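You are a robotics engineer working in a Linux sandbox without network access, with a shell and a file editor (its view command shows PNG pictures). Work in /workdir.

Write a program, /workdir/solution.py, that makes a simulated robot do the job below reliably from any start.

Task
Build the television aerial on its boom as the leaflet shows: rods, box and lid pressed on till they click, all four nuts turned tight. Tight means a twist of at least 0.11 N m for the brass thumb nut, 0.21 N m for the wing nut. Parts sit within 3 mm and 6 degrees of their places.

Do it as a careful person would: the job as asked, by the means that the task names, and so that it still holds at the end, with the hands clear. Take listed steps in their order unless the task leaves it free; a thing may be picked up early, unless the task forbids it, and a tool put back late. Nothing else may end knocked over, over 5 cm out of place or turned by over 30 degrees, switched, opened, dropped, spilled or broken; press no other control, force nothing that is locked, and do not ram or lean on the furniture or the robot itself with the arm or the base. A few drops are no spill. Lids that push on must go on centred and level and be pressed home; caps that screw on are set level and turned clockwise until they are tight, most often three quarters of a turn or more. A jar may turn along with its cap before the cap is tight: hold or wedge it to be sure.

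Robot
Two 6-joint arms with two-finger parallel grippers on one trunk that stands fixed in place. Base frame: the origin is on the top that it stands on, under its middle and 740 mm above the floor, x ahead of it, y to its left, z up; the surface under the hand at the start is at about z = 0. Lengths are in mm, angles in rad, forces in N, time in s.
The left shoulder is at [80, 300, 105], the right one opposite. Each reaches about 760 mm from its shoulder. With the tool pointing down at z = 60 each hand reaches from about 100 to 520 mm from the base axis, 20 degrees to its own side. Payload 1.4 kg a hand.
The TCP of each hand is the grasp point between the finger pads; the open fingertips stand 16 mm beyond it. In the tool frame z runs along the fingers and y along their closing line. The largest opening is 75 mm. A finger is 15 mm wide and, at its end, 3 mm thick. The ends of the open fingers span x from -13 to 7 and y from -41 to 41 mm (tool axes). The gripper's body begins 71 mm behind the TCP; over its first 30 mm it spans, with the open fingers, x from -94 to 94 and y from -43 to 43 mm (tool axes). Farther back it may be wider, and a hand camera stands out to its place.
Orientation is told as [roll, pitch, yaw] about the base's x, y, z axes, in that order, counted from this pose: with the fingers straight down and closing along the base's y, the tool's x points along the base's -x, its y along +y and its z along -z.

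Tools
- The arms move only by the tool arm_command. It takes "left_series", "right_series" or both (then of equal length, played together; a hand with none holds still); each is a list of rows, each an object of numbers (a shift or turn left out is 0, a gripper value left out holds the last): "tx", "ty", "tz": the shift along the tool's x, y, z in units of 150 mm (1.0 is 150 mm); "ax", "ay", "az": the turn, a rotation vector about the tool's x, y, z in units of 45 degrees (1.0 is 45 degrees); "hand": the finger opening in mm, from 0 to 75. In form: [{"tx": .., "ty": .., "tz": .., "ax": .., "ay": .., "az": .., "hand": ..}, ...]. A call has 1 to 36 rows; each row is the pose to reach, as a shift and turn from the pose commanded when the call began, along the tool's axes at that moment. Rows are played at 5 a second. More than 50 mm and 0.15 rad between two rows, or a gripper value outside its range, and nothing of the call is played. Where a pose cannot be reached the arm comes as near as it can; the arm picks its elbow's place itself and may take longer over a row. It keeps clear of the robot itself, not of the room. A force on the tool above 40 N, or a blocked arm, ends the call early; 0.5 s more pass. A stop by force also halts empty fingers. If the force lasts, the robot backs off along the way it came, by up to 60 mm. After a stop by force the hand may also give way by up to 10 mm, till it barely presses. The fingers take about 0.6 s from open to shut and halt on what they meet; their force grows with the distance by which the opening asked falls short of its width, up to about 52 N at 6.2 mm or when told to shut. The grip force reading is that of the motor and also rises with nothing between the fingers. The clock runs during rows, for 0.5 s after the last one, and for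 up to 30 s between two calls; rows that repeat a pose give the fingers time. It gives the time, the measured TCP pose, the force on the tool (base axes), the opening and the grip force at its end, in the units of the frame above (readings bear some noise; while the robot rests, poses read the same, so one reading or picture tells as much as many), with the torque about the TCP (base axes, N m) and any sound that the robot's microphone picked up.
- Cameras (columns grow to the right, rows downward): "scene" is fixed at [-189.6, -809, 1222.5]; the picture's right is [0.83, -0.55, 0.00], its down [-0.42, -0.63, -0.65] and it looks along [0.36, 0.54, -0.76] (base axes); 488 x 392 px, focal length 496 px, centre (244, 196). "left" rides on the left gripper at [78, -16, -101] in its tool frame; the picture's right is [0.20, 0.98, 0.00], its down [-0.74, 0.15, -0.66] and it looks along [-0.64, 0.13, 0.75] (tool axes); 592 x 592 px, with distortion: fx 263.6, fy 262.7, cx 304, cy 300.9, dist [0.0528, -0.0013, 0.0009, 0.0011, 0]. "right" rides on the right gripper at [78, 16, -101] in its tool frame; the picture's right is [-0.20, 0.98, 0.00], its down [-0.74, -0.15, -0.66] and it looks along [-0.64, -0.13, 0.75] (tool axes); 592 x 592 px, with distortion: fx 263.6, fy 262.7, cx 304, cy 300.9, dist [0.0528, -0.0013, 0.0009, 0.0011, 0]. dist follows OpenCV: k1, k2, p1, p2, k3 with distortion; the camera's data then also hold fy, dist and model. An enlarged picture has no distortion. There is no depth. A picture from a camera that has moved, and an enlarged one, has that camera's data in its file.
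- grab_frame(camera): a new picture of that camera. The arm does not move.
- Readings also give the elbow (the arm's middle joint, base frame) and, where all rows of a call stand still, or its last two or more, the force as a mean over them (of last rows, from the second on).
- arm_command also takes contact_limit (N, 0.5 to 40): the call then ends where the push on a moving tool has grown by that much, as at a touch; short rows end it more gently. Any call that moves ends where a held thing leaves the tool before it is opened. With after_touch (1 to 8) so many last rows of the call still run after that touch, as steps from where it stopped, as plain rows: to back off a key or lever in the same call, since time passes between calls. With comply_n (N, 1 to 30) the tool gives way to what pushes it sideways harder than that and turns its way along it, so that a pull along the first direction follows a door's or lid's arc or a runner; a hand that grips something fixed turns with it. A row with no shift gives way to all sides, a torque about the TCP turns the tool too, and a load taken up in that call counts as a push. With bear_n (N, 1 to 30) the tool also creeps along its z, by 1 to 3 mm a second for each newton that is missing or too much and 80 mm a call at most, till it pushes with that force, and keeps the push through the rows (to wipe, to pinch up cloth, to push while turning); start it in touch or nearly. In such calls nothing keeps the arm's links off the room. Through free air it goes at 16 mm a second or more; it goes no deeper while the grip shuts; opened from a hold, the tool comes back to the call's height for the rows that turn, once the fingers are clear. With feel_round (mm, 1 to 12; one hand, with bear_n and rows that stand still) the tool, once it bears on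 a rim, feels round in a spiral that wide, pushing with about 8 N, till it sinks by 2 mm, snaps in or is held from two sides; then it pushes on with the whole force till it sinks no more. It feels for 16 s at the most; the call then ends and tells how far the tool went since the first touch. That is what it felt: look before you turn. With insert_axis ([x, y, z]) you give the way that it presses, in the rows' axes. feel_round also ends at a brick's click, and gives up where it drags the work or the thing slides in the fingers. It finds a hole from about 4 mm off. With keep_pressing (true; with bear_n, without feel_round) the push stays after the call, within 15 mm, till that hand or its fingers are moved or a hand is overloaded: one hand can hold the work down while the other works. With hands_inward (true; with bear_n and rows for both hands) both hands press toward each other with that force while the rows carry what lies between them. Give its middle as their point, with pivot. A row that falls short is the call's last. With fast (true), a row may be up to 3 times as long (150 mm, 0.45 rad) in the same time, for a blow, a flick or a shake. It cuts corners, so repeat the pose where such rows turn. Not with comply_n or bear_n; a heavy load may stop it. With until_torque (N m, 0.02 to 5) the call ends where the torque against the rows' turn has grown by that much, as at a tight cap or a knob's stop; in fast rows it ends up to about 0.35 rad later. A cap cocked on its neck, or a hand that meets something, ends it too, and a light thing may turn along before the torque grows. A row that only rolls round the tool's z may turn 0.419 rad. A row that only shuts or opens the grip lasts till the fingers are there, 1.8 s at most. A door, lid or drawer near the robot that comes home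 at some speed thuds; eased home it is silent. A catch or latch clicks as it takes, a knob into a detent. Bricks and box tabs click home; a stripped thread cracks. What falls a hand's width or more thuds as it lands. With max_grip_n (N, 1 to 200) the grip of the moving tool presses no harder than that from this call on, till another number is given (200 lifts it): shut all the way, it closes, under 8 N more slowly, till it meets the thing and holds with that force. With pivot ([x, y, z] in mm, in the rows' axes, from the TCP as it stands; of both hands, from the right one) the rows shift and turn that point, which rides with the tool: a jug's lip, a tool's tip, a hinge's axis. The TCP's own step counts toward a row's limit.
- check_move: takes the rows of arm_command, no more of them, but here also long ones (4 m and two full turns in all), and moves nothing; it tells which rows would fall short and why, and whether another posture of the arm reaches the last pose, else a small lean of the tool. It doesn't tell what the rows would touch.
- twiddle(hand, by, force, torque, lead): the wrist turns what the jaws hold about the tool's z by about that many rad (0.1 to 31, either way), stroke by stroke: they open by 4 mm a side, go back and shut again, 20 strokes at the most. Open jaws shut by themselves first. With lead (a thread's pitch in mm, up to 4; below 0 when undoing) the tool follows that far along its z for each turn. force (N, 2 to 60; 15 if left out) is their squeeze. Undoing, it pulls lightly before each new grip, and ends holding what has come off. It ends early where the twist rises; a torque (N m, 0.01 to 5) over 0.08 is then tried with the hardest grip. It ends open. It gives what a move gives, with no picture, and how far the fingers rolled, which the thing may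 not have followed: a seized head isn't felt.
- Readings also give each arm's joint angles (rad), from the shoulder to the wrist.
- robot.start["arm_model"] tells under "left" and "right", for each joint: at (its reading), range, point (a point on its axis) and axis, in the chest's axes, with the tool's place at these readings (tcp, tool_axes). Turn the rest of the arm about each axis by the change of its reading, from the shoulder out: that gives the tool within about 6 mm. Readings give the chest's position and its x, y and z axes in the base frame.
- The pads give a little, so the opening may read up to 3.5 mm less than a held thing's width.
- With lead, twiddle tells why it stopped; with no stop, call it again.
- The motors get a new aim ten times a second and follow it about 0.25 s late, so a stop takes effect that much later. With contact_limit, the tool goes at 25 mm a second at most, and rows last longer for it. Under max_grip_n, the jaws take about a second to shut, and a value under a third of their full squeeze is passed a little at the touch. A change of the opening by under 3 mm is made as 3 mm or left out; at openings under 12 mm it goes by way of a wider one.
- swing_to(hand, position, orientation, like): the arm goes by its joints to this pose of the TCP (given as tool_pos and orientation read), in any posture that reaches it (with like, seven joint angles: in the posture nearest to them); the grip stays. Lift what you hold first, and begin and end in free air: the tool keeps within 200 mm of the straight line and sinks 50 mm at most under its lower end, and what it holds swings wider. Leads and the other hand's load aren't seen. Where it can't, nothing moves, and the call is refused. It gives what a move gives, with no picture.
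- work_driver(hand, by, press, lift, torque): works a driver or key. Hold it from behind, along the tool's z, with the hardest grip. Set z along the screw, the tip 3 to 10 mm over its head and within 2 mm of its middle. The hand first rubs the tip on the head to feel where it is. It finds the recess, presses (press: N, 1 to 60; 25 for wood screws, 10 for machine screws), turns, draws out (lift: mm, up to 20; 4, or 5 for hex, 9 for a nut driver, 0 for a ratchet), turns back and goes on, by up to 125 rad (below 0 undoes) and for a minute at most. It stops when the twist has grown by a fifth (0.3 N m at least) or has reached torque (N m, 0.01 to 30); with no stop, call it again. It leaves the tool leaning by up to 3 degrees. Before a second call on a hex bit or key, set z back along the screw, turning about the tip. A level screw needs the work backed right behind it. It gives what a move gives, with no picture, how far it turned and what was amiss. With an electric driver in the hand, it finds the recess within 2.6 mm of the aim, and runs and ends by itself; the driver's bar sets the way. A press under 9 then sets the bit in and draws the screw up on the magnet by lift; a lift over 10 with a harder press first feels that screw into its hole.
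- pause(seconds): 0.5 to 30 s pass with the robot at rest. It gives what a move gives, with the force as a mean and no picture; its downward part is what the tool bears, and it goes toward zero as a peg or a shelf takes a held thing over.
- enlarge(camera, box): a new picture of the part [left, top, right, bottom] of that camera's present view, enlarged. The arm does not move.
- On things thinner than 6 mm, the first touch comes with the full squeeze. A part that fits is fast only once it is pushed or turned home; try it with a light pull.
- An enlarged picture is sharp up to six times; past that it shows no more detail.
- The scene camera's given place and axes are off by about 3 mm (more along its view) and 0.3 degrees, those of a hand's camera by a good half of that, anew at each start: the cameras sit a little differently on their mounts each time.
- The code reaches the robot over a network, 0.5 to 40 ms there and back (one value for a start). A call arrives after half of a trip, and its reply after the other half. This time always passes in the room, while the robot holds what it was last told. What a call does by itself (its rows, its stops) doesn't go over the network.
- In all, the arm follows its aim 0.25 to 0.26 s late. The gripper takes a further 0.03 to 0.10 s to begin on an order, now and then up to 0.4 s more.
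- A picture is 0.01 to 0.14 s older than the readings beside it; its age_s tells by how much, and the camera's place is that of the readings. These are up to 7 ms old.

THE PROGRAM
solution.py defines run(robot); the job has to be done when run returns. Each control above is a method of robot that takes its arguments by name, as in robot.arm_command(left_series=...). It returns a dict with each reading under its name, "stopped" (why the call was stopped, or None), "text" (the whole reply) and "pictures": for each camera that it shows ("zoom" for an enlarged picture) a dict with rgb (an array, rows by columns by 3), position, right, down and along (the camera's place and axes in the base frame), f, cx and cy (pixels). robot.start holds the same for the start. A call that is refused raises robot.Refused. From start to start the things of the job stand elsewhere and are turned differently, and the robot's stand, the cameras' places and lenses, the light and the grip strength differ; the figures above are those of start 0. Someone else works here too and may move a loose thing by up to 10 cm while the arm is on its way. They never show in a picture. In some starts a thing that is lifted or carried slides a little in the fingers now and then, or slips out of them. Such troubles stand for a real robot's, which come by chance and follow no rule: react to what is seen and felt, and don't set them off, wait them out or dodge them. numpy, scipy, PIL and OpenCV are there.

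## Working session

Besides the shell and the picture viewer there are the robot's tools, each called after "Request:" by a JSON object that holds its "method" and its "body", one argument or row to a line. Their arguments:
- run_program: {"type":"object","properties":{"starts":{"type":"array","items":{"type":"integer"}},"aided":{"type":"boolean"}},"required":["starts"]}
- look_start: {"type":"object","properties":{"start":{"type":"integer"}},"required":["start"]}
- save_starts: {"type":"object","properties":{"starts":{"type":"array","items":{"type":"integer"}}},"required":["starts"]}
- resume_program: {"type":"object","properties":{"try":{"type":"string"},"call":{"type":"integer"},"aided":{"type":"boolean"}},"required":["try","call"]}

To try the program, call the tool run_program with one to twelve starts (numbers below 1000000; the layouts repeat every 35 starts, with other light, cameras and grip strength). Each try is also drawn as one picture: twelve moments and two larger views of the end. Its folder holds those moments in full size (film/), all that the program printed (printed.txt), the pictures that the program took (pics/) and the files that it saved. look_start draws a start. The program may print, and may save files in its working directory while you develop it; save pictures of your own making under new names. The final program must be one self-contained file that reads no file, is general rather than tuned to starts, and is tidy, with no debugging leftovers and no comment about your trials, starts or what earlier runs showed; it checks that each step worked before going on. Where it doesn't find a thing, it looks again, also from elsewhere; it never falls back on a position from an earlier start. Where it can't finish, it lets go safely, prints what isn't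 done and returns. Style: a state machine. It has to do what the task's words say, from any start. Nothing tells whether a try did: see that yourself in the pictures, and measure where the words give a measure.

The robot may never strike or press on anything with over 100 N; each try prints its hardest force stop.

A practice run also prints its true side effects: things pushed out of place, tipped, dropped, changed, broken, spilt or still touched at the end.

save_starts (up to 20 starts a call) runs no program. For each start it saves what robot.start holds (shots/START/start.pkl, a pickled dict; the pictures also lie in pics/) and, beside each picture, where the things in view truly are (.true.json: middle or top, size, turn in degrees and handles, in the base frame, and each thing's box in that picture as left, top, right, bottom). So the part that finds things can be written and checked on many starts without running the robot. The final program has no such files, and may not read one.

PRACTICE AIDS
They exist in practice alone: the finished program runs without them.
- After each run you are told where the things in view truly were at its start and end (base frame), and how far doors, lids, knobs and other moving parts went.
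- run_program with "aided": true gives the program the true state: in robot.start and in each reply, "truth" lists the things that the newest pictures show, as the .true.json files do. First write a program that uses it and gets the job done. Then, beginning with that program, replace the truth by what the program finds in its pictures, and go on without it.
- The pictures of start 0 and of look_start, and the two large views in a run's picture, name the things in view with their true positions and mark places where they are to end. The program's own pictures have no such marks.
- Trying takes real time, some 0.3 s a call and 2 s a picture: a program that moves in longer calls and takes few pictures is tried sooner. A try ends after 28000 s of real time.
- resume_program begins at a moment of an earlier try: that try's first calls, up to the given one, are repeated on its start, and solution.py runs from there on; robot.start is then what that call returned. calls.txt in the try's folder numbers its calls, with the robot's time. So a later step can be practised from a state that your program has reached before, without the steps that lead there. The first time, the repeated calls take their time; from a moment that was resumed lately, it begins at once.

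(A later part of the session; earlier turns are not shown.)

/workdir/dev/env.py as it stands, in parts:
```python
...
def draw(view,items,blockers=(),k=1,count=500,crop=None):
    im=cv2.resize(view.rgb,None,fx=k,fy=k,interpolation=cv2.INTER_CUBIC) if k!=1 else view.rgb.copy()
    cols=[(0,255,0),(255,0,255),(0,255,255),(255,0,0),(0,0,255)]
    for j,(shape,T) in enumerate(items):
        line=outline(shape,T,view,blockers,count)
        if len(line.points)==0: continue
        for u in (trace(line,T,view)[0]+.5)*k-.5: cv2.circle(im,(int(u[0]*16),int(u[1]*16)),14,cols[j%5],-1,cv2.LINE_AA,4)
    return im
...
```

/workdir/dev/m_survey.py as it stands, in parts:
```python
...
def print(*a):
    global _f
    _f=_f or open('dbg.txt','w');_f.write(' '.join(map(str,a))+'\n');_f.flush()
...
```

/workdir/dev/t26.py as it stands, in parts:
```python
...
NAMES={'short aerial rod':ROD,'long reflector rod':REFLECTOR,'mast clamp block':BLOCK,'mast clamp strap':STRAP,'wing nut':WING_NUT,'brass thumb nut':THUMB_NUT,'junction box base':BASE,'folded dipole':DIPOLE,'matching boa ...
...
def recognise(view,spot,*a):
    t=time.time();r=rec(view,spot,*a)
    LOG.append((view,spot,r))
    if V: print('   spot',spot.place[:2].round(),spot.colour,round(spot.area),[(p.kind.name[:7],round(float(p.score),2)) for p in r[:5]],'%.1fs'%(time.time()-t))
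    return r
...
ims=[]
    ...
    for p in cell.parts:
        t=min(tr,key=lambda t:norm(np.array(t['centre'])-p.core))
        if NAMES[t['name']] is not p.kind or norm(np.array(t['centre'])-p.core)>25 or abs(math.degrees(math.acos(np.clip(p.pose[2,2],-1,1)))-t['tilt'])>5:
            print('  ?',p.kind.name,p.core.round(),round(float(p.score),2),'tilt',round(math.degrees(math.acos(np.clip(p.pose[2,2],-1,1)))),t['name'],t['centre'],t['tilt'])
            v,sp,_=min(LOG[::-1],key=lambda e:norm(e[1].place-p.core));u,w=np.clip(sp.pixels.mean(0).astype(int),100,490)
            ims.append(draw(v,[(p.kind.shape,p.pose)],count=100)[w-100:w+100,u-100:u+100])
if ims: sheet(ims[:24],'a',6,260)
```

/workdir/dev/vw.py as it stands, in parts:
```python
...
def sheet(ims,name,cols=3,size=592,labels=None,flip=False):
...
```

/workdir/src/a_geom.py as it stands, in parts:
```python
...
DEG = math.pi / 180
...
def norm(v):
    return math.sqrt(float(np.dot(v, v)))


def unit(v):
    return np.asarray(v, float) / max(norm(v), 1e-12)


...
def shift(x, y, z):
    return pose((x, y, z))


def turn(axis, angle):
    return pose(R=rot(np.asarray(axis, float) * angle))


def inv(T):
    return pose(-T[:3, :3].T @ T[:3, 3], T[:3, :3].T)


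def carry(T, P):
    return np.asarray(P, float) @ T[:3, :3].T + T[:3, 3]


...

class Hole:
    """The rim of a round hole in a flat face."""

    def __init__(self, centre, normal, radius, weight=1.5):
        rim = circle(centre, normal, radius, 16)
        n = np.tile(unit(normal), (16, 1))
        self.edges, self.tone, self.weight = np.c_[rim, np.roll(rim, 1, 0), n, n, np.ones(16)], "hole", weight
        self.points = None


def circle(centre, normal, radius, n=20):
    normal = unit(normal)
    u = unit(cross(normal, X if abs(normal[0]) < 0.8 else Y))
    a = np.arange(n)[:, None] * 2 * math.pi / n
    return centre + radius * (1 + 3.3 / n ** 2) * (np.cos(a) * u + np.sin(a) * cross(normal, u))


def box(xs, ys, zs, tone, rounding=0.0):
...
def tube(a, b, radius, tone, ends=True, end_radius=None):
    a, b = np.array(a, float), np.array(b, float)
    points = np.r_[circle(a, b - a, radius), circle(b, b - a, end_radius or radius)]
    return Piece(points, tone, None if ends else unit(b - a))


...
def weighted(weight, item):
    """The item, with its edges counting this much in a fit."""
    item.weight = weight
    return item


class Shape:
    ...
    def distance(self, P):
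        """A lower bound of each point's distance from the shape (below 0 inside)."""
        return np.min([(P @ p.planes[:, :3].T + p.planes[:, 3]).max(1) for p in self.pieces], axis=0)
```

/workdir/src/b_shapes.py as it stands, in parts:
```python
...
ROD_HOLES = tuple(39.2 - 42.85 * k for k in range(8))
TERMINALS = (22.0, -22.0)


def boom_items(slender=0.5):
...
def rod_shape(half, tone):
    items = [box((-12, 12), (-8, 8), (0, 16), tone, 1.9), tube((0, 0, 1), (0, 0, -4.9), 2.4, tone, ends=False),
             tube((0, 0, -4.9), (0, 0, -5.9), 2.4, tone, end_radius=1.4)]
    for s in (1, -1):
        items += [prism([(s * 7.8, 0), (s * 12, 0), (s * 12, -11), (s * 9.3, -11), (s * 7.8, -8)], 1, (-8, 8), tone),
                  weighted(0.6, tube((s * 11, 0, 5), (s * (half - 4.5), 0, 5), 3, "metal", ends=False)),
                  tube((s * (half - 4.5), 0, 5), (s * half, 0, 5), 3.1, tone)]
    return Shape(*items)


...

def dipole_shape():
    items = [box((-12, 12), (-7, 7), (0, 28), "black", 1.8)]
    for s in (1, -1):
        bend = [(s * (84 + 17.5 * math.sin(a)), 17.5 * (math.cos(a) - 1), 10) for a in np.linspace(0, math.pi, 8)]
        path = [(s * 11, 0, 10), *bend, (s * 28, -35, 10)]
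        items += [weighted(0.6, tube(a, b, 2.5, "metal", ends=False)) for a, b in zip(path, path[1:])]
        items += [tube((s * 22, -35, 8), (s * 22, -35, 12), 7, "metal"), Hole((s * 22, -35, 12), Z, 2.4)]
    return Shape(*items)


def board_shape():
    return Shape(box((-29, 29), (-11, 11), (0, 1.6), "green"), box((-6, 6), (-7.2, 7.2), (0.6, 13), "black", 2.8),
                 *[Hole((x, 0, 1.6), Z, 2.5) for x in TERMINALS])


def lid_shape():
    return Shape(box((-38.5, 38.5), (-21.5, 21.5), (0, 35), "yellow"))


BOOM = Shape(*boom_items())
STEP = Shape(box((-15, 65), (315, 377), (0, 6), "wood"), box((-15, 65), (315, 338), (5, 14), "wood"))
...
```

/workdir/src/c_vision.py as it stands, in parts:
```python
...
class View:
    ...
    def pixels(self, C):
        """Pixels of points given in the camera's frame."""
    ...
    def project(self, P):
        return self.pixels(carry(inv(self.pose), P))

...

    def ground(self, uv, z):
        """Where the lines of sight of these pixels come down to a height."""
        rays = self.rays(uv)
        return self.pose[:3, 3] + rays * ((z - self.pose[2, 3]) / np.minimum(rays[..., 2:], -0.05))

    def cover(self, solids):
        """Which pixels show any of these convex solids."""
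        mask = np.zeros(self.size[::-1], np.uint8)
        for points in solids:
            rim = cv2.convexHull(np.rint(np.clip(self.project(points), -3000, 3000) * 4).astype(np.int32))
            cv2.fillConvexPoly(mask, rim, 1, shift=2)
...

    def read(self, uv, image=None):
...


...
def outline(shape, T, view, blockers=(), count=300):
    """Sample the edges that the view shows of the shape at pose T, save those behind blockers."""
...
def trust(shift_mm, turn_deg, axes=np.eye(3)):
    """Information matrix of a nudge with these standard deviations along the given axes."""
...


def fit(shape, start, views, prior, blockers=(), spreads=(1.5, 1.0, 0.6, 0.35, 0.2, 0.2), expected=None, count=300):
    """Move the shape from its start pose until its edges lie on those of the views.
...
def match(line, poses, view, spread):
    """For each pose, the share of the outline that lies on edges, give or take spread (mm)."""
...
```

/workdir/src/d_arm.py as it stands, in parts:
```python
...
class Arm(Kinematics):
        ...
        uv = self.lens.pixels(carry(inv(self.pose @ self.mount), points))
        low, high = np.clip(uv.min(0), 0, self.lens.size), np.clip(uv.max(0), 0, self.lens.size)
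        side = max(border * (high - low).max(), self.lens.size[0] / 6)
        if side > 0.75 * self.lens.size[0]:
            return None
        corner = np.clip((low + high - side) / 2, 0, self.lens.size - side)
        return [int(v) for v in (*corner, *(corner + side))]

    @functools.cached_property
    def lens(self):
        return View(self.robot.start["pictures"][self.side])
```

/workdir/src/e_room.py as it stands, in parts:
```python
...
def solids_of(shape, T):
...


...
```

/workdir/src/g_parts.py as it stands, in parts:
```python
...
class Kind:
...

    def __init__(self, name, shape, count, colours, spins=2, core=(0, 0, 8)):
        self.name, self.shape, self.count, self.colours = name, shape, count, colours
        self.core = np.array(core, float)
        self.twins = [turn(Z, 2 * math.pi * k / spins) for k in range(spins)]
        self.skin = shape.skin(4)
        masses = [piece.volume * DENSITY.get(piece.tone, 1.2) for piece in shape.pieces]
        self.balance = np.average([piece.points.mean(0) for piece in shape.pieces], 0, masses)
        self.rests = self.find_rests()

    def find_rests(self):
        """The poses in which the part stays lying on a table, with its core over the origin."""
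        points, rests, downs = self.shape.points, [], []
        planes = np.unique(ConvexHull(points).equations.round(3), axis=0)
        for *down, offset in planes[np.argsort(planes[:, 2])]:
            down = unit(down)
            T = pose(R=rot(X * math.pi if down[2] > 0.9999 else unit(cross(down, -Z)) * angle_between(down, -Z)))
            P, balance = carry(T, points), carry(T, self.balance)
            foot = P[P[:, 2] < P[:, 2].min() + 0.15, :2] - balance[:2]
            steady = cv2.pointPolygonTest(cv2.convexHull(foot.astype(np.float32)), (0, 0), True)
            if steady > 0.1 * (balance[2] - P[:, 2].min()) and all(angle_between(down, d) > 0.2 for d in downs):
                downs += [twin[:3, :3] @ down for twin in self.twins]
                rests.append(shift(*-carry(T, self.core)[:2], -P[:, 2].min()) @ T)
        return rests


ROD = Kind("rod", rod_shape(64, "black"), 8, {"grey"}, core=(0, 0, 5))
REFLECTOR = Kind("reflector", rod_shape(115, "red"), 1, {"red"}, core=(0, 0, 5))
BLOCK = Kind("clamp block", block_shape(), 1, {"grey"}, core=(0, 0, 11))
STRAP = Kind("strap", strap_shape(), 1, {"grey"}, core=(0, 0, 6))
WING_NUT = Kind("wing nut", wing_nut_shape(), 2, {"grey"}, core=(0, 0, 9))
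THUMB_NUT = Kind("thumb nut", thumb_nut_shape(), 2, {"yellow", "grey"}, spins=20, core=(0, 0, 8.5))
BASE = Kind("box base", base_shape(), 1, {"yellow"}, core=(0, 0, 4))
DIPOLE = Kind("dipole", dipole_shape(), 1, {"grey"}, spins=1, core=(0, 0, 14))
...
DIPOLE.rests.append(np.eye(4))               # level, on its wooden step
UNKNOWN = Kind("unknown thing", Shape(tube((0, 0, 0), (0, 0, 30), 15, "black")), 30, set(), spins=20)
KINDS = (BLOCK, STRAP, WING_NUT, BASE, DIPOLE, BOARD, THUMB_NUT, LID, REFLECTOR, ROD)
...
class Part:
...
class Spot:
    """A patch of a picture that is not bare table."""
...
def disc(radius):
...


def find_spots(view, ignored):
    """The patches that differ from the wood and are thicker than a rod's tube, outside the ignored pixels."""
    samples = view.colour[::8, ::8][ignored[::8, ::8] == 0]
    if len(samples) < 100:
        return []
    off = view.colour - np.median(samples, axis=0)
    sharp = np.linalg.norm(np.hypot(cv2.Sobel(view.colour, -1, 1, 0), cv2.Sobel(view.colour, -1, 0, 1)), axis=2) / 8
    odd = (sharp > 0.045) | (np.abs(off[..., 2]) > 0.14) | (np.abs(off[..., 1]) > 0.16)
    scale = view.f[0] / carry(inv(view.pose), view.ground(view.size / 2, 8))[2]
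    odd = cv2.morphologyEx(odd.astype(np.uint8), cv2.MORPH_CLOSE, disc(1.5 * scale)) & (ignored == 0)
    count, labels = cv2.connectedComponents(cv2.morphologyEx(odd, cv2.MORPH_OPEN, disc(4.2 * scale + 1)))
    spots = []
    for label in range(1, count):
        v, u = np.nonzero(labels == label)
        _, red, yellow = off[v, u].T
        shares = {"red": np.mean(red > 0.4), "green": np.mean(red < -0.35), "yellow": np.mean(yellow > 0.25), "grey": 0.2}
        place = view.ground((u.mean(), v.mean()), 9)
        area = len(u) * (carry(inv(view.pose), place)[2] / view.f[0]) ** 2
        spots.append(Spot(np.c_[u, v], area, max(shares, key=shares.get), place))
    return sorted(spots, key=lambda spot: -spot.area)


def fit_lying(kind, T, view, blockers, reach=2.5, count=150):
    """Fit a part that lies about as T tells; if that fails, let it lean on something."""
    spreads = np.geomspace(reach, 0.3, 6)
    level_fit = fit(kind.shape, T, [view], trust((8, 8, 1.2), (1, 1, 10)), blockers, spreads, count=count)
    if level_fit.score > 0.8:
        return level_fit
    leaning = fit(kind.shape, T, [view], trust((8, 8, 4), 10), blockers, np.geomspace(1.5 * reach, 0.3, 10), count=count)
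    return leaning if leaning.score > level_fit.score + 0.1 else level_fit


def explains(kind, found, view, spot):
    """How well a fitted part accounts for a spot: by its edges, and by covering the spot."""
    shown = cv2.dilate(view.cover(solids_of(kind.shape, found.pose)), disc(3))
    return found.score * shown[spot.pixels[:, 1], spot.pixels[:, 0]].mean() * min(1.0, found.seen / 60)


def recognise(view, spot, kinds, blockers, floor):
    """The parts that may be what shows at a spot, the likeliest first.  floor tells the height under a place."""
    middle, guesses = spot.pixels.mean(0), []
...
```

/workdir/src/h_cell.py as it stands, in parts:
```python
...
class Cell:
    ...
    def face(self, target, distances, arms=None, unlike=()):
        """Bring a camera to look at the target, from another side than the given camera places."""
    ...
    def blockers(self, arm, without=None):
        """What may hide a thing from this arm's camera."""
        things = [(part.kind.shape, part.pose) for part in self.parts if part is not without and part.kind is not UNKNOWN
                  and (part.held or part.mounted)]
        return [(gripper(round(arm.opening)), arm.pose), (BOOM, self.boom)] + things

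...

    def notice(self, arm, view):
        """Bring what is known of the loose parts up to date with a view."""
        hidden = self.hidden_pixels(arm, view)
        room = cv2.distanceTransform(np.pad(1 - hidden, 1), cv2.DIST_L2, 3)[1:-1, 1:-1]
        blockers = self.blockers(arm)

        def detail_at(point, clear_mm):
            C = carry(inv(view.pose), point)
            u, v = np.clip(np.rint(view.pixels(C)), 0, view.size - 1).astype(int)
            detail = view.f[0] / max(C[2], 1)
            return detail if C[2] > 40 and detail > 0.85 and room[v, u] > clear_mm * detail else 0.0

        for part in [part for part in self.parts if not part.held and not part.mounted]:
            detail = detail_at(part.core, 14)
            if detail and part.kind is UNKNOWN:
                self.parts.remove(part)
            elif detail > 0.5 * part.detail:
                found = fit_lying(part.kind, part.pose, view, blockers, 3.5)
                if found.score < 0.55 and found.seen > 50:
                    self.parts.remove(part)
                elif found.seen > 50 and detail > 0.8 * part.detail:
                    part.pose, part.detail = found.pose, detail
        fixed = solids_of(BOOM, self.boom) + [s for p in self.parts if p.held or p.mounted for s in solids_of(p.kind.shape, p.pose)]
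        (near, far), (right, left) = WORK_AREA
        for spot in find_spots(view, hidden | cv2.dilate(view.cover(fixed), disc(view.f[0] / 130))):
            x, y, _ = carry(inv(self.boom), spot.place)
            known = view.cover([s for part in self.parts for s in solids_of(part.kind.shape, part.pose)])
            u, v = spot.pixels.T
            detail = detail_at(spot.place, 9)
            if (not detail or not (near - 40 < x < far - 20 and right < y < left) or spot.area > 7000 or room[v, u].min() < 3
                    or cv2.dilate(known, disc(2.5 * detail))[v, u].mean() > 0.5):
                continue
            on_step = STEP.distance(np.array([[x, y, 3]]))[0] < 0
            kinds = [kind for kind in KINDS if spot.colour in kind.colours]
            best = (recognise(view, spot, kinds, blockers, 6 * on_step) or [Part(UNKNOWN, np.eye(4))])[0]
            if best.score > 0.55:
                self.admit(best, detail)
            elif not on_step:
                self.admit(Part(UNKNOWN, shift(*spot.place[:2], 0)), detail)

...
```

View /workdir/v/a.jpg

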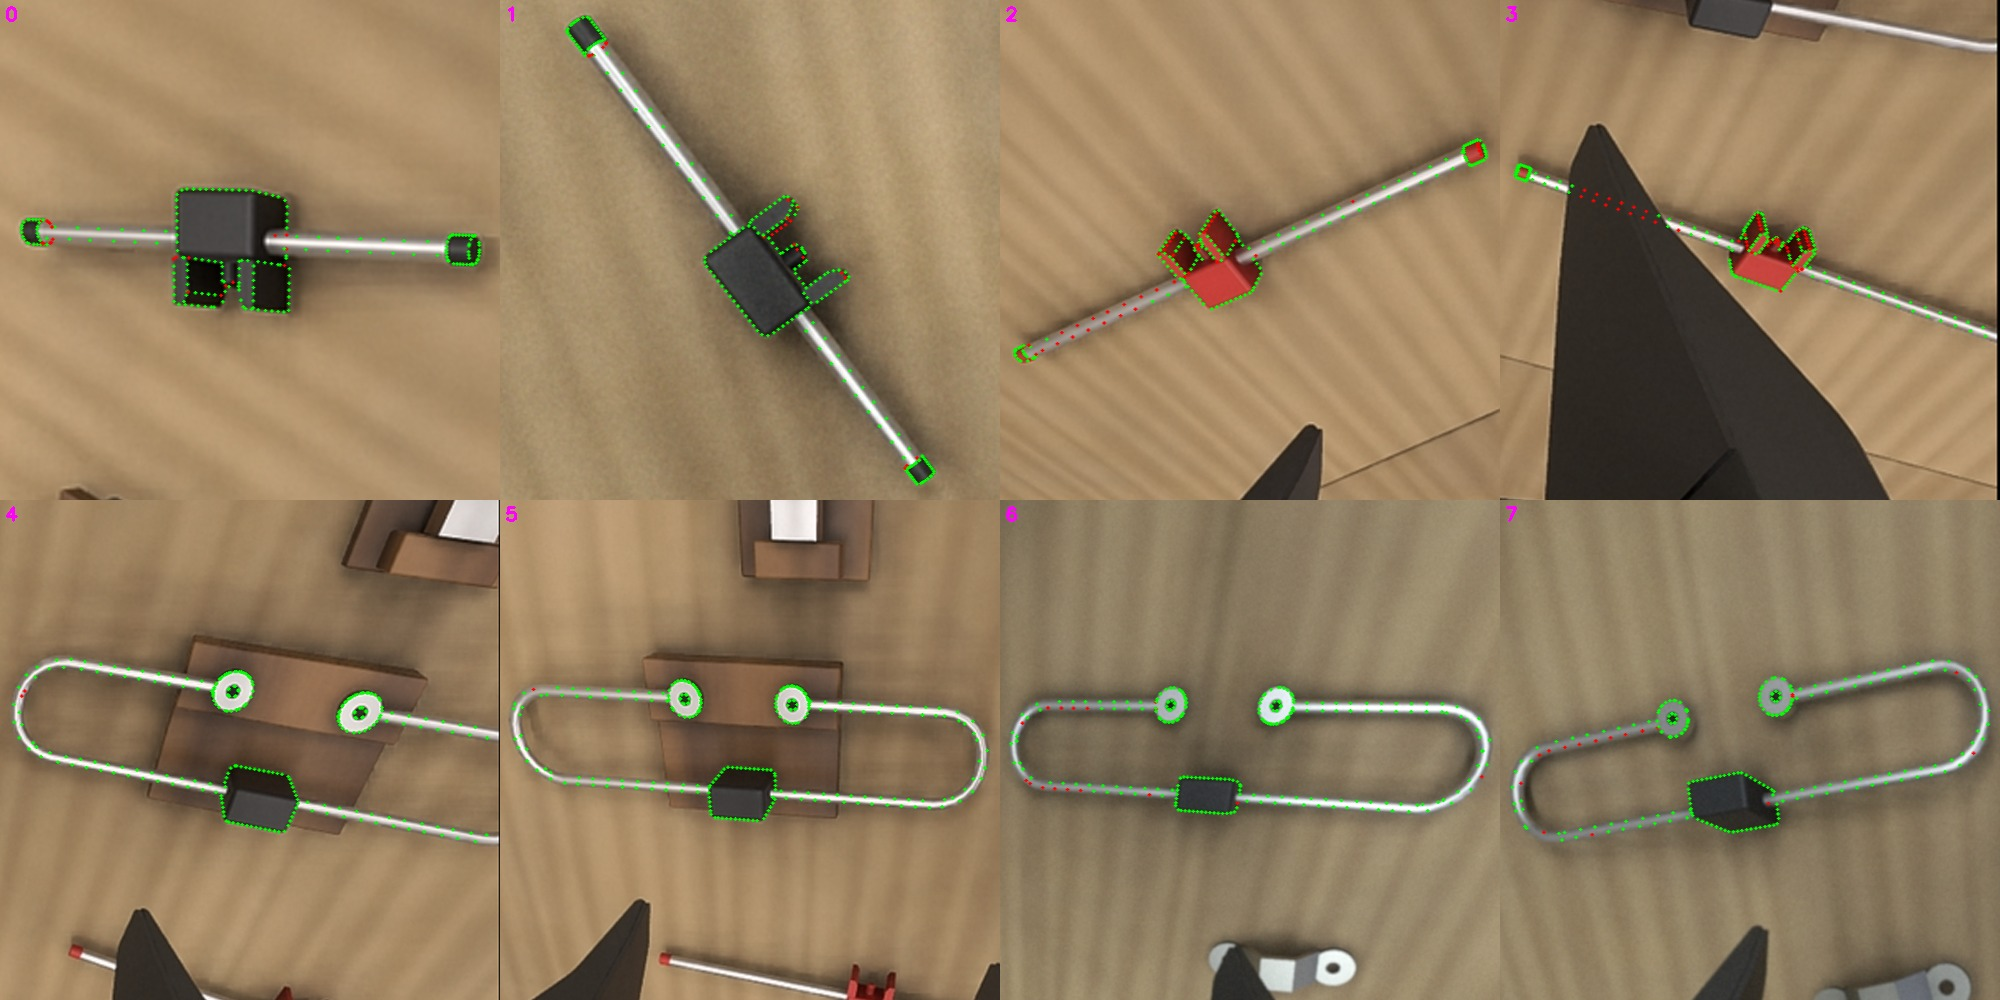

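```bash
cd /workdir && python - <<'E'
p='src/b_shapes.py';s=open(p).read()
s=s.replace('''                  weighted(0.6, tube((s * 11, 0, 5), (s * (half - 4.5), 0, 5), 3, "metal", ends=False)),
                  tube((s * (half - 4.5), 0, 5), (s * half, 0, 5), 3.1, tone)]''','''                  weighted(0.3, tube((s * 11, 0, 5), (s * (half - 2.8), 0, 5), GLEAM, "metal", ends=False)),
                  weighted(1.5, tube((s * (half - 2.8), 0, 5), (s * (half + 2.8), 0, 5), 3.05, tone))]''')
s=s.replace("TERMINALS = (22.0, -22.0)\n","TERMINALS = (22.0, -22.0)\nGLEAM = 1.5                                  # radius of the part of a bright tube that stands out against the wood\n")
a=s.index('def dipole_shape');b=s.index('def board_shape')
s=s[:a]+'''def dipole_shape():
    items = [box((-11.8, 11.8), (-6.9, 6.9), (0, 28), "black", 1.8)]
    for s in (1, -1):
        bend = [(s * (82.5 + 17.7 * math.sin(a)), 17.7 * (math.cos(a) - 1), 11.5) for a in np.linspace(0, math.pi, 8)]
        path = [(s * 11, 0, 11.5), *bend, (s * 28, -35.4, 11.5)]
        items += [weighted(0.3, tube(a, b, GLEAM, "metal", ends=False)) for a, b in zip(path, path[1:])]
        items += [tube((s * 22, -35.4, 8.6), (s * 22, -35.4, 13.4), 6.8, "metal"), Hole((s * 22, -35.4, 13.4), Z, 2.1)]
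    return Shape(*items)


'''+s[b:]
s=s.replace('''    return Shape(box((-38.5, 38.5), (-21.5, 21.5), (0, 35), "yellow"))''','''    mouth = np.array([(x, y, 0) for x, y in ((-36, -19), (36, -19), (36, 19), (-36, 19))])
    return Shape(box((-38.5, 38.5), (-21.5, 21.5), (0, 35), "yellow"), Rim(mouth, -Z))''')
open(p,'w').write(s)
p='src/a_geom.py';s=open(p).read()
a=s.index('class Hole');b=s.index('def circle')
s=s[:a]+'''class Rim:
    """The edge round an opening in a flat face."""

    def __init__(self, corners, normal, weight=1.0):
        n = np.tile(unit(normal), (len(corners), 1))
        self.edges = np.c_[corners, np.roll(corners, 1, 0), n, n, np.ones(len(corners))]
        self.tone, self.weight, self.points = "hole", weight, None


def hole(centre, normal, radius, weight=1.5):
    return Rim(circle(centre, normal, radius, 16), normal, weight)


'''+s[b:]
open(p,'w').write(s)
p='src/b_shapes.py';s=open(p).read();s=s.replace('Hole(','hole(');open(p,'w').write(s)
p='src/g_parts.py';s=open(p).read()
s=s.replace('''    def __init__(self, name, shape, count, colours, spins=2, core=(0, 0, 8)):
        self.name, self.shape, self.count, self.colours = name, shape, count, colours''','''    def __init__(self, name, shape, count, colour, spins=2, core=(0, 0, 8)):
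        self.name, self.shape, self.count, self.colour = name, shape, count, colour''')
for c in ('grey','red','yellow','green'): s=s.replace('{"%s"}'%c,'"%s"'%c)
s=s.replace('{"yellow", "grey"}','"yellow"').replace('30, set(),','30, "any",')
s=s.replace('''        return rests

''','''        return rests

    def settled(self, T, floor=0.0):
        """The pose of rest on the floor that is nearest to T."""
        twin, rest = max(itertools.product(self.twins, self.rests), key=lambda pair: (T @ pair[0])[2, :3] @ pair[1][2, :3])
        M = (T @ twin)[:3, :3] @ rest[:3, :3].T
        yaw = math.atan2(M[1, 0] - M[0, 1], M[0, 0] + M[1, 1])
        return shift(*carry(T, self.core)[:2], floor) @ turn(Z, yaw) @ rest @ inv(twin)

''',1)
a=s.index('def find_spots');
s=s[:a]+'''def find_spots(view, ignored):
    """The patches that differ from the wood and are thicker than a rod's tube, outside the ignored pixels."""
    samples = view.colour[::8, ::8][ignored[::8, ::8] == 0]
    if len(samples) < 100:
        return []
    off = view.colour - np.median(samples, axis=0)
    odd = (view.sharpness > 0.045) | (np.abs(off[..., 2]) > 0.14) | (np.abs(off[..., 1]) > 0.16)
    odd = cv2.morphologyEx(odd.astype(np.uint8), cv2.MORPH_CLOSE, disc(2)) & (ignored == 0)
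    grid = (np.stack(np.meshgrid(np.arange(16), np.arange(16)), -1) + 0.5) * view.size / 16
    depths = carry(inv(view.pose), view.ground(grid, 9))[..., 2].astype(np.float32)
    pixel = cv2.resize(depths, view.size.tolist()) / view.f[0]
    thick = (cv2.distanceTransform(odd, cv2.DIST_L2, 5) - 2) * pixel > 4.4
    from_thick = cv2.distanceTransform(1 - thick.astype(np.uint8), cv2.DIST_L2, 5)
    count, labels = cv2.connectedComponents(odd & ((from_thick - 2) * pixel < 5.5))
    spots = []
    for label in range(1, count):
        v, u = np.nonzero(labels == label)
        _, red, yellow = off[v, u].T
        shares = {"red": np.mean(red > 0.4), "green": np.mean(red < -0.35), "yellow": np.mean(yellow > 0.2), "grey": 0.17}
        colour = max(shares, key=lambda name: shares[name] + (name == "red" and shares[name] > 0.17))
        if thick[v, u].any():
            spots.append(Spot(np.c_[u, v], float((pixel[v, u] ** 2).sum()), colour, view.ground((u.mean(), v.mean()), 9)))
    return sorted(spots, key=lambda spot: -spot.area)


def fit_lying(kind, T, view, blockers, floor, reach=2.5, count=150):
    """Fit a part that lies about as T tells; if that fails, let it lean on something."""
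    rest, spreads = kind.settled(T, floor), np.geomspace(reach, 0.3, 6)
    flat = fit(kind.shape, rest, [view], trust((8, 8, 1.0), (0.7, 0.7, 10)), blockers, spreads, count=count)
    if flat.score > 0.75:
        return flat
    leaning = fit(kind.shape, T, [view], trust((8, 8, 4), 10), blockers, np.geomspace(1.5 * reach, 0.3, 10), rest, count)
    return leaning if leaning.score > flat.score + 0.1 else flat


def explains(kind, found, view, spot):
    """How well a fitted part accounts for a spot: by its own edges, by covering the spot, and by the spot's edges."""
    u, v = spot.pixels.T
    covered = cv2.dilate(view.cover(solids_of(kind.shape, found.pose)), disc(4))[v, u].mean()
    drawn = np.zeros(view.size[::-1], np.uint8)
    uv = np.rint(view.project(carry(found.pose, outline(kind.shape, found.pose, view, count=500).points))).astype(int)
    drawn[uv[:, 1], uv[:, 0]] = 1
    edges = np.average(cv2.dilate(drawn, disc(3))[v, u], weights=(view.sharpness[v, u] > 0.045) + 1e-6)
    return found.score * covered * (0.6 + 0.4 * edges) * min(1.0, found.seen / 60)


def recognise(view, spot, kinds, blockers, floor):
    """The parts that may be what shows at a spot, the likeliest first."""
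    middle, guesses = spot.pixels.mean(0), []
    offsets = np.array([shift(x, y, 0) for x in (-6, -3, 0, 3, 6) for y in (-6, -3, 0, 3, 6)])
    for kind in kinds:
        for number, rest in enumerate(kind.rests):
            at = shift(*view.ground(middle, floor + carry(rest, kind.core)[2])[:2], floor)
            if not 0.3 < view.cover(solids_of(kind.shape, at @ rest)).sum() / len(spot.pixels) < 6:
                continue
            fine = np.linspace(-15, 15, 3 + int(kind.shape.radius / 7))[:-1] * DEG
            for yaw in np.arange(0, 360 / (min(len(kind.twins), 12) if rest[2, 2] ** 2 > 0.99 else 1), 30) * DEG:
                line = outline(kind.shape, at @ turn(Z, yaw) @ rest, view, count=70)
                poses = (offsets[:, None] @ np.array([at @ turn(Z, yaw + a) @ rest for a in fine])).reshape(-1, 4, 4)
                if len(line.points) > 20:
                    scores = match(line, poses, view, 2.0)
                    guesses.append((scores.max(), (kind, number), poses[np.argmax(scores)]))
    parts, tried = [], []
    for _, (kind, number), T in sorted(guesses, key=lambda guess: -guess[0]):
        if len(tried) < 8 and tried.count((kind, number)) < 2:
            tried.append((kind, number))
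            found = fit_lying(kind, T, view, blockers, floor)
            likely = 0.92 if T[2, 2] < -0.5 else 1.0
            parts.append(Part(kind, found.pose, likely * explains(kind, found, view, spot)))
    return sorted(parts, key=lambda part: -part.score)


'''
open(p,'w').write(s)
p='src/c_vision.py';s=open(p).read()
s=s.replace('''    def ground(self''','''    @functools.cached_property
    def sharpness(self):
        return np.linalg.norm(np.hypot(cv2.Sobel(self.colour, -1, 1, 0), cv2.Sobel(self.colour, -1, 0, 1)), axis=2) / 8

    def ground(self''')
open(p,'w').write(s)
p='src/h_cell.py';s=open(p).read()
s=s.replace("found = fit_lying(part.kind, part.pose, view, blockers, 3.5)\n                if found.score < 0.55 and found.seen > 50:","found = fit_lying(part.kind, part.pose, view, blockers, self.floor(part.core), 3.5)\n                if found.score < 0.55 and found.seen > 50 or part.score < 0.6 and detail > part.detail:")
s=s.replace('''            on_step = STEP.distance(np.array([[x, y, 3]]))[0] < 0
            kinds = [kind for kind in KINDS if spot.colour in kind.colours]
            best = (recognise(view, spot, kinds, blockers, 6 * on_step) or [Part(UNKNOWN, np.eye(4))])[0]
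            if best.score > 0.55:''','''            kinds = [kind for kind in KINDS if kind.colour == spot.colour]
            best = (recognise(view, spot, kinds, blockers, self.floor(spot.place)) or [Part(UNKNOWN, np.eye(4))])[0]
            if best.score > 0.5:''').replace("elif not on_step:","elif not self.floor(spot.place):")
s=s.replace('''    def notice(self''','''    def floor(self, place):
        """The height of what a part lies on at this place: the table or the dipole's step."""
        return 6.0 if STEP.distance(carry(inv(self.boom), [(*place[:2], 3)]))[0] < 2 else 0.0

    def notice(self''')
open(p,'w').write(s)
E
cd dev && export OMP_NUM_THREADS=1 OPENBLAS_NUM_THREADS=1 && sed -i '/^NAMES=/d' t26.py && sed -i "s/norm(np.array(t\['centre'\])-p.core))/norm(np.array(t['centre'])-p.core)+200*(NAMES[t['name']] is not p.kind))/; s/ims.append(draw(v,\[(p.kind.shape,p.pose)\],count=100)\[w-100:w+100,u-100:u+100\])/ims.append(drawfit(v,p.kind.shape,p.pose,size=260,pad=30))/" t26.py && python t26.py
```

```text
014_start1 24s {'strap': 0, 'box base': 0, 'lid': 2, 'unknown thing': 0} min score [(0.6, 'lid'), (0.61, 'rod'), (0.66, 'rod')]
  ? thumb nut [135. -72.  10.] 0.71 tilt 179 brass thumb nut [139.0, -74.0, 9.0] 0
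  ? lid [480.  95.  21.] 0.6 tilt 73 junction box lid [435.0, -41.0, 18.0] 0
015_start5 31s {'unknown thing': 0} min score [(0.59, 'box base'), (0.61, 'rod'), (0.62, 'rod')]
  ? thumb nut [ 263. -170.   24.] 0.77 tilt 178 brass thumb nut [261.0, -173.0, 9.0] 0
016_start0 20s {'wing nut': 1, 'rod': 7, 'unknown thing': 1} min score [(0.61, 'rod'), (0.61, 'rod'), (0.65, 'dipole')]
  ? dipole [502. 507.  15.] 0.65 tilt 14 folded dipole [476.0, 504.0, 11.0] 14
  ? thumb nut [ 266. -125.   15.] 0.71 tilt 6 brass thumb nut [258.0, -124.0, 9.0] 0
  ? unknown thing [428. 156.   8.] 0.0 tilt 0 wing nut [412.0, 167.0, 5.0] 108
  ? wing nut [ 498. -133.   -4.] 0.73 tilt 106 brass thumb nut [484.0, -77.0, 9.0] 0
016_start3 30s {'lid': 0, 'unknown thing': 0} min score [(0.53, 'thumb nut'), (0.55, 'wing nut'), (0.57, 'rod')]
  ? wing nut [495. 525.   6.] 0.55 tilt 109 junction box base [421.0, 549.0, 19.0] 0
  ? thumb nut [390. 277.   8.] 0.53 tilt 176 brass thumb nut [396.0, 272.0, 9.0] 0
016_start8 29s {'unknown thing': 1} min score [(0.5, 'rod'), (0.65, 'thumb nut'), (0.65, 'wing nut')]
  ? unknown thing [230.  -9.   8.] 0.0 tilt 0 long reflector rod [237.0, -49.0, 8.0] 90
  ? wing nut [ 578. -426.    8.] 0.8 tilt 109 junction box lid [483.0, -353.0, 18.0] 0
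  ? wing nut [ 594. -484.    7.] 0.65 tilt 109 short aerial rod [456.0, -544.0, 8.0] 90
  ? rod [ 172. -615.    8.] 0.5 tilt 13 short aerial rod [167.0, -615.0, 8.0] 90
016_start14 26s {'rod': 6, 'unknown thing': 1} min score [(0.56, 'rod'), (0.57, 'rod'), (0.6, 'rod')]
  ? unknown thing [ 217. -162.    8.] 0.0 tilt 0 short aerial rod [226.0, -156.0, 8.0] 90
```

View /workdir/v/a.jpg

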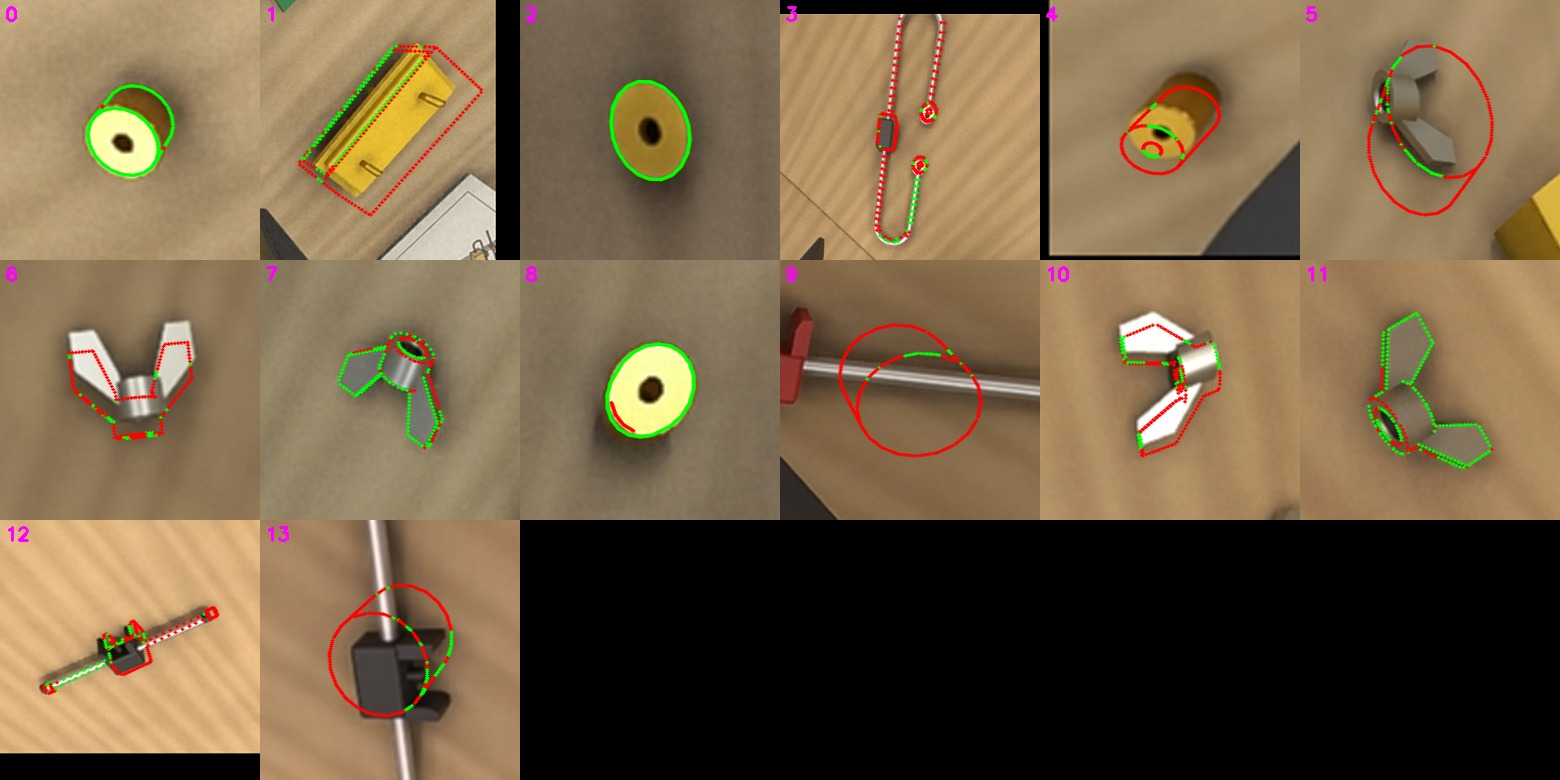

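```bash
cd /workdir && python - <<'E'
p='src/b_shapes.py';s=open(p).read()
s=s.replace('hole((0, 0, 17), Z, 2.05))','hole((0, 0, 17), Z, 2.05), hole((0, 0, 0), -Z, 3))')
open(p,'w').write(s)
p='src/g_parts.py';s=open(p).read()
s=s.replace('''def fit_lying(kind, T, view, blockers, floor, reach=2.5, count=150):
    """Fit a part that lies about as T tells; if that fails, let it lean on something."""
    rest, spreads = kind.settled(T, floor), np.geomspace(reach, 0.3, 6)
    flat = fit(kind.shape, rest, [view], trust((8, 8, 1.0), (0.7, 0.7, 10)), blockers, spreads, count=count)
    if flat.score > 0.75:
        return flat''','''def fit_lying(kind, T, view, blockers, floor, reach=2.5, count=150):
    """Fit a part that lies about as T tells; if that fails, let it lean on a blocker that it touches."""
    rest, spreads = kind.settled(T, floor), np.geomspace(reach, 0.3, 6)
    flat = fit(kind.shape, rest, [view], trust((8, 8, 1.2), (0.7, 0.7, 10)), blockers, spreads, count=count)
    if flat.score > 0.75 or all(shape.distance(carry(inv(place) @ T, kind.skin)).min() > 4 for shape, place in blockers):
        return flat''')
open(p,'w').write(s)
p='src/h_cell.py';s=open(p).read()
s=s.replace("(BOOM, self.boom)] + things","(BOOM, self.boom), (STEP, self.boom)] + things")
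open(p,'w').write(s)
p='dev/t26.py';s=open(p).read()
s=s.replace("    if V: print(","    if not r or r[0].score<.6:\n        sp=spot.pixels;lo=np.maximum(sp.min(0)-25,0);hi=sp.max(0)+25;m=np.zeros(view.size[::-1],np.uint8);m[sp[:,1],sp[:,0]]=1;im=draw(view,[(r[0].kind.shape,r[0].pose)] if r else [],count=120);cv2.drawContours(im,cv2.findContours(m,0,1)[0],-1,(0,0,255));bad.append(im[lo[1]:hi[1],lo[0]:hi[0]]);lab.append(r[0].kind.name[:5]+' %.2f'%r[0].score if r else '-')\n    if V: print(")
s=s.replace("ims=[]\n","ims=[];bad=[];lab=[]\n").replace("if ims: sheet(ims[:24],'a',6,260)","print(len(bad));sheet(bad[:48],'a',8,230,lab)").replace("norm(np.array(t['centre'])-p.core)>25","(norm(np.array(t['centre'])-p.core)>35 and sum(NAMES[t['name']] is p.kind for t in tr)>=p.kind.count)").replace("if NAMES[t['name']] is not p.kind or","if")
open(p,'w').write(s)
E
cd dev && export OMP_NUM_THREADS=1 OPENBLAS_NUM_THREADS=1 && python t26.py
```

```text
014_start1 23s {'strap': 0, 'unknown thing': 0} min score [(0.5, 'box base'), (0.62, 'rod'), (0.62, 'rod')]
015_start5 32s {'unknown thing': 0} min score [(0.59, 'thumb nut'), (0.6, 'box base'), (0.61, 'rod')]
016_start0 22s {'wing nut': 1, 'rod': 7, 'unknown thing': 1} min score [(0.52, 'wing nut'), (0.6, 'rod'), (0.6, 'thumb nut')]
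  ? unknown thing [428. 156.   8.] 0.0 tilt 0 wing nut [412.0, 167.0, 5.0] 108
  ? wing nut [ 493. -133.    6.] 0.52 tilt 109 brass thumb nut [484.0, -77.0, 9.0] 0
016_start3 29s {'lid': 0, 'unknown thing': 0} min score [(0.52, 'thumb nut'), (0.56, 'wing nut'), (0.57, 'wing nut')]
  ? wing nut [495. 525.   5.] 0.56 tilt 109 junction box base [421.0, 549.0, 19.0] 0
016_start8 27s {'rod': 7, 'unknown thing': 2} min score [(0.65, 'thumb nut'), (0.66, 'wing nut'), (0.67, 'box base')]
  ? unknown thing [230.  -9.   8.] 0.0 tilt 0 long reflector rod [237.0, -49.0, 8.0] 90
  ? wing nut [ 578. -426.    8.] 0.8 tilt 109 junction box lid [483.0, -353.0, 18.0] 0
  ? wing nut [ 594. -484.    7.] 0.66 tilt 109 short aerial rod [456.0, -544.0, 8.0] 90
  ? unknown thing [ 182. -613.    8.] 0.0 tilt 0 short aerial rod [167.0, -615.0, 8.0] 90
016_start14 25s {'rod': 6, 'unknown thing': 1} min score [(0.53, 'rod'), (0.56, 'rod'), (0.6, 'rod')]
  ? unknown thing [ 217. -162.    8.] 0.0 tilt 0 short aerial rod [226.0, -156.0, 8.0] 90
74
```

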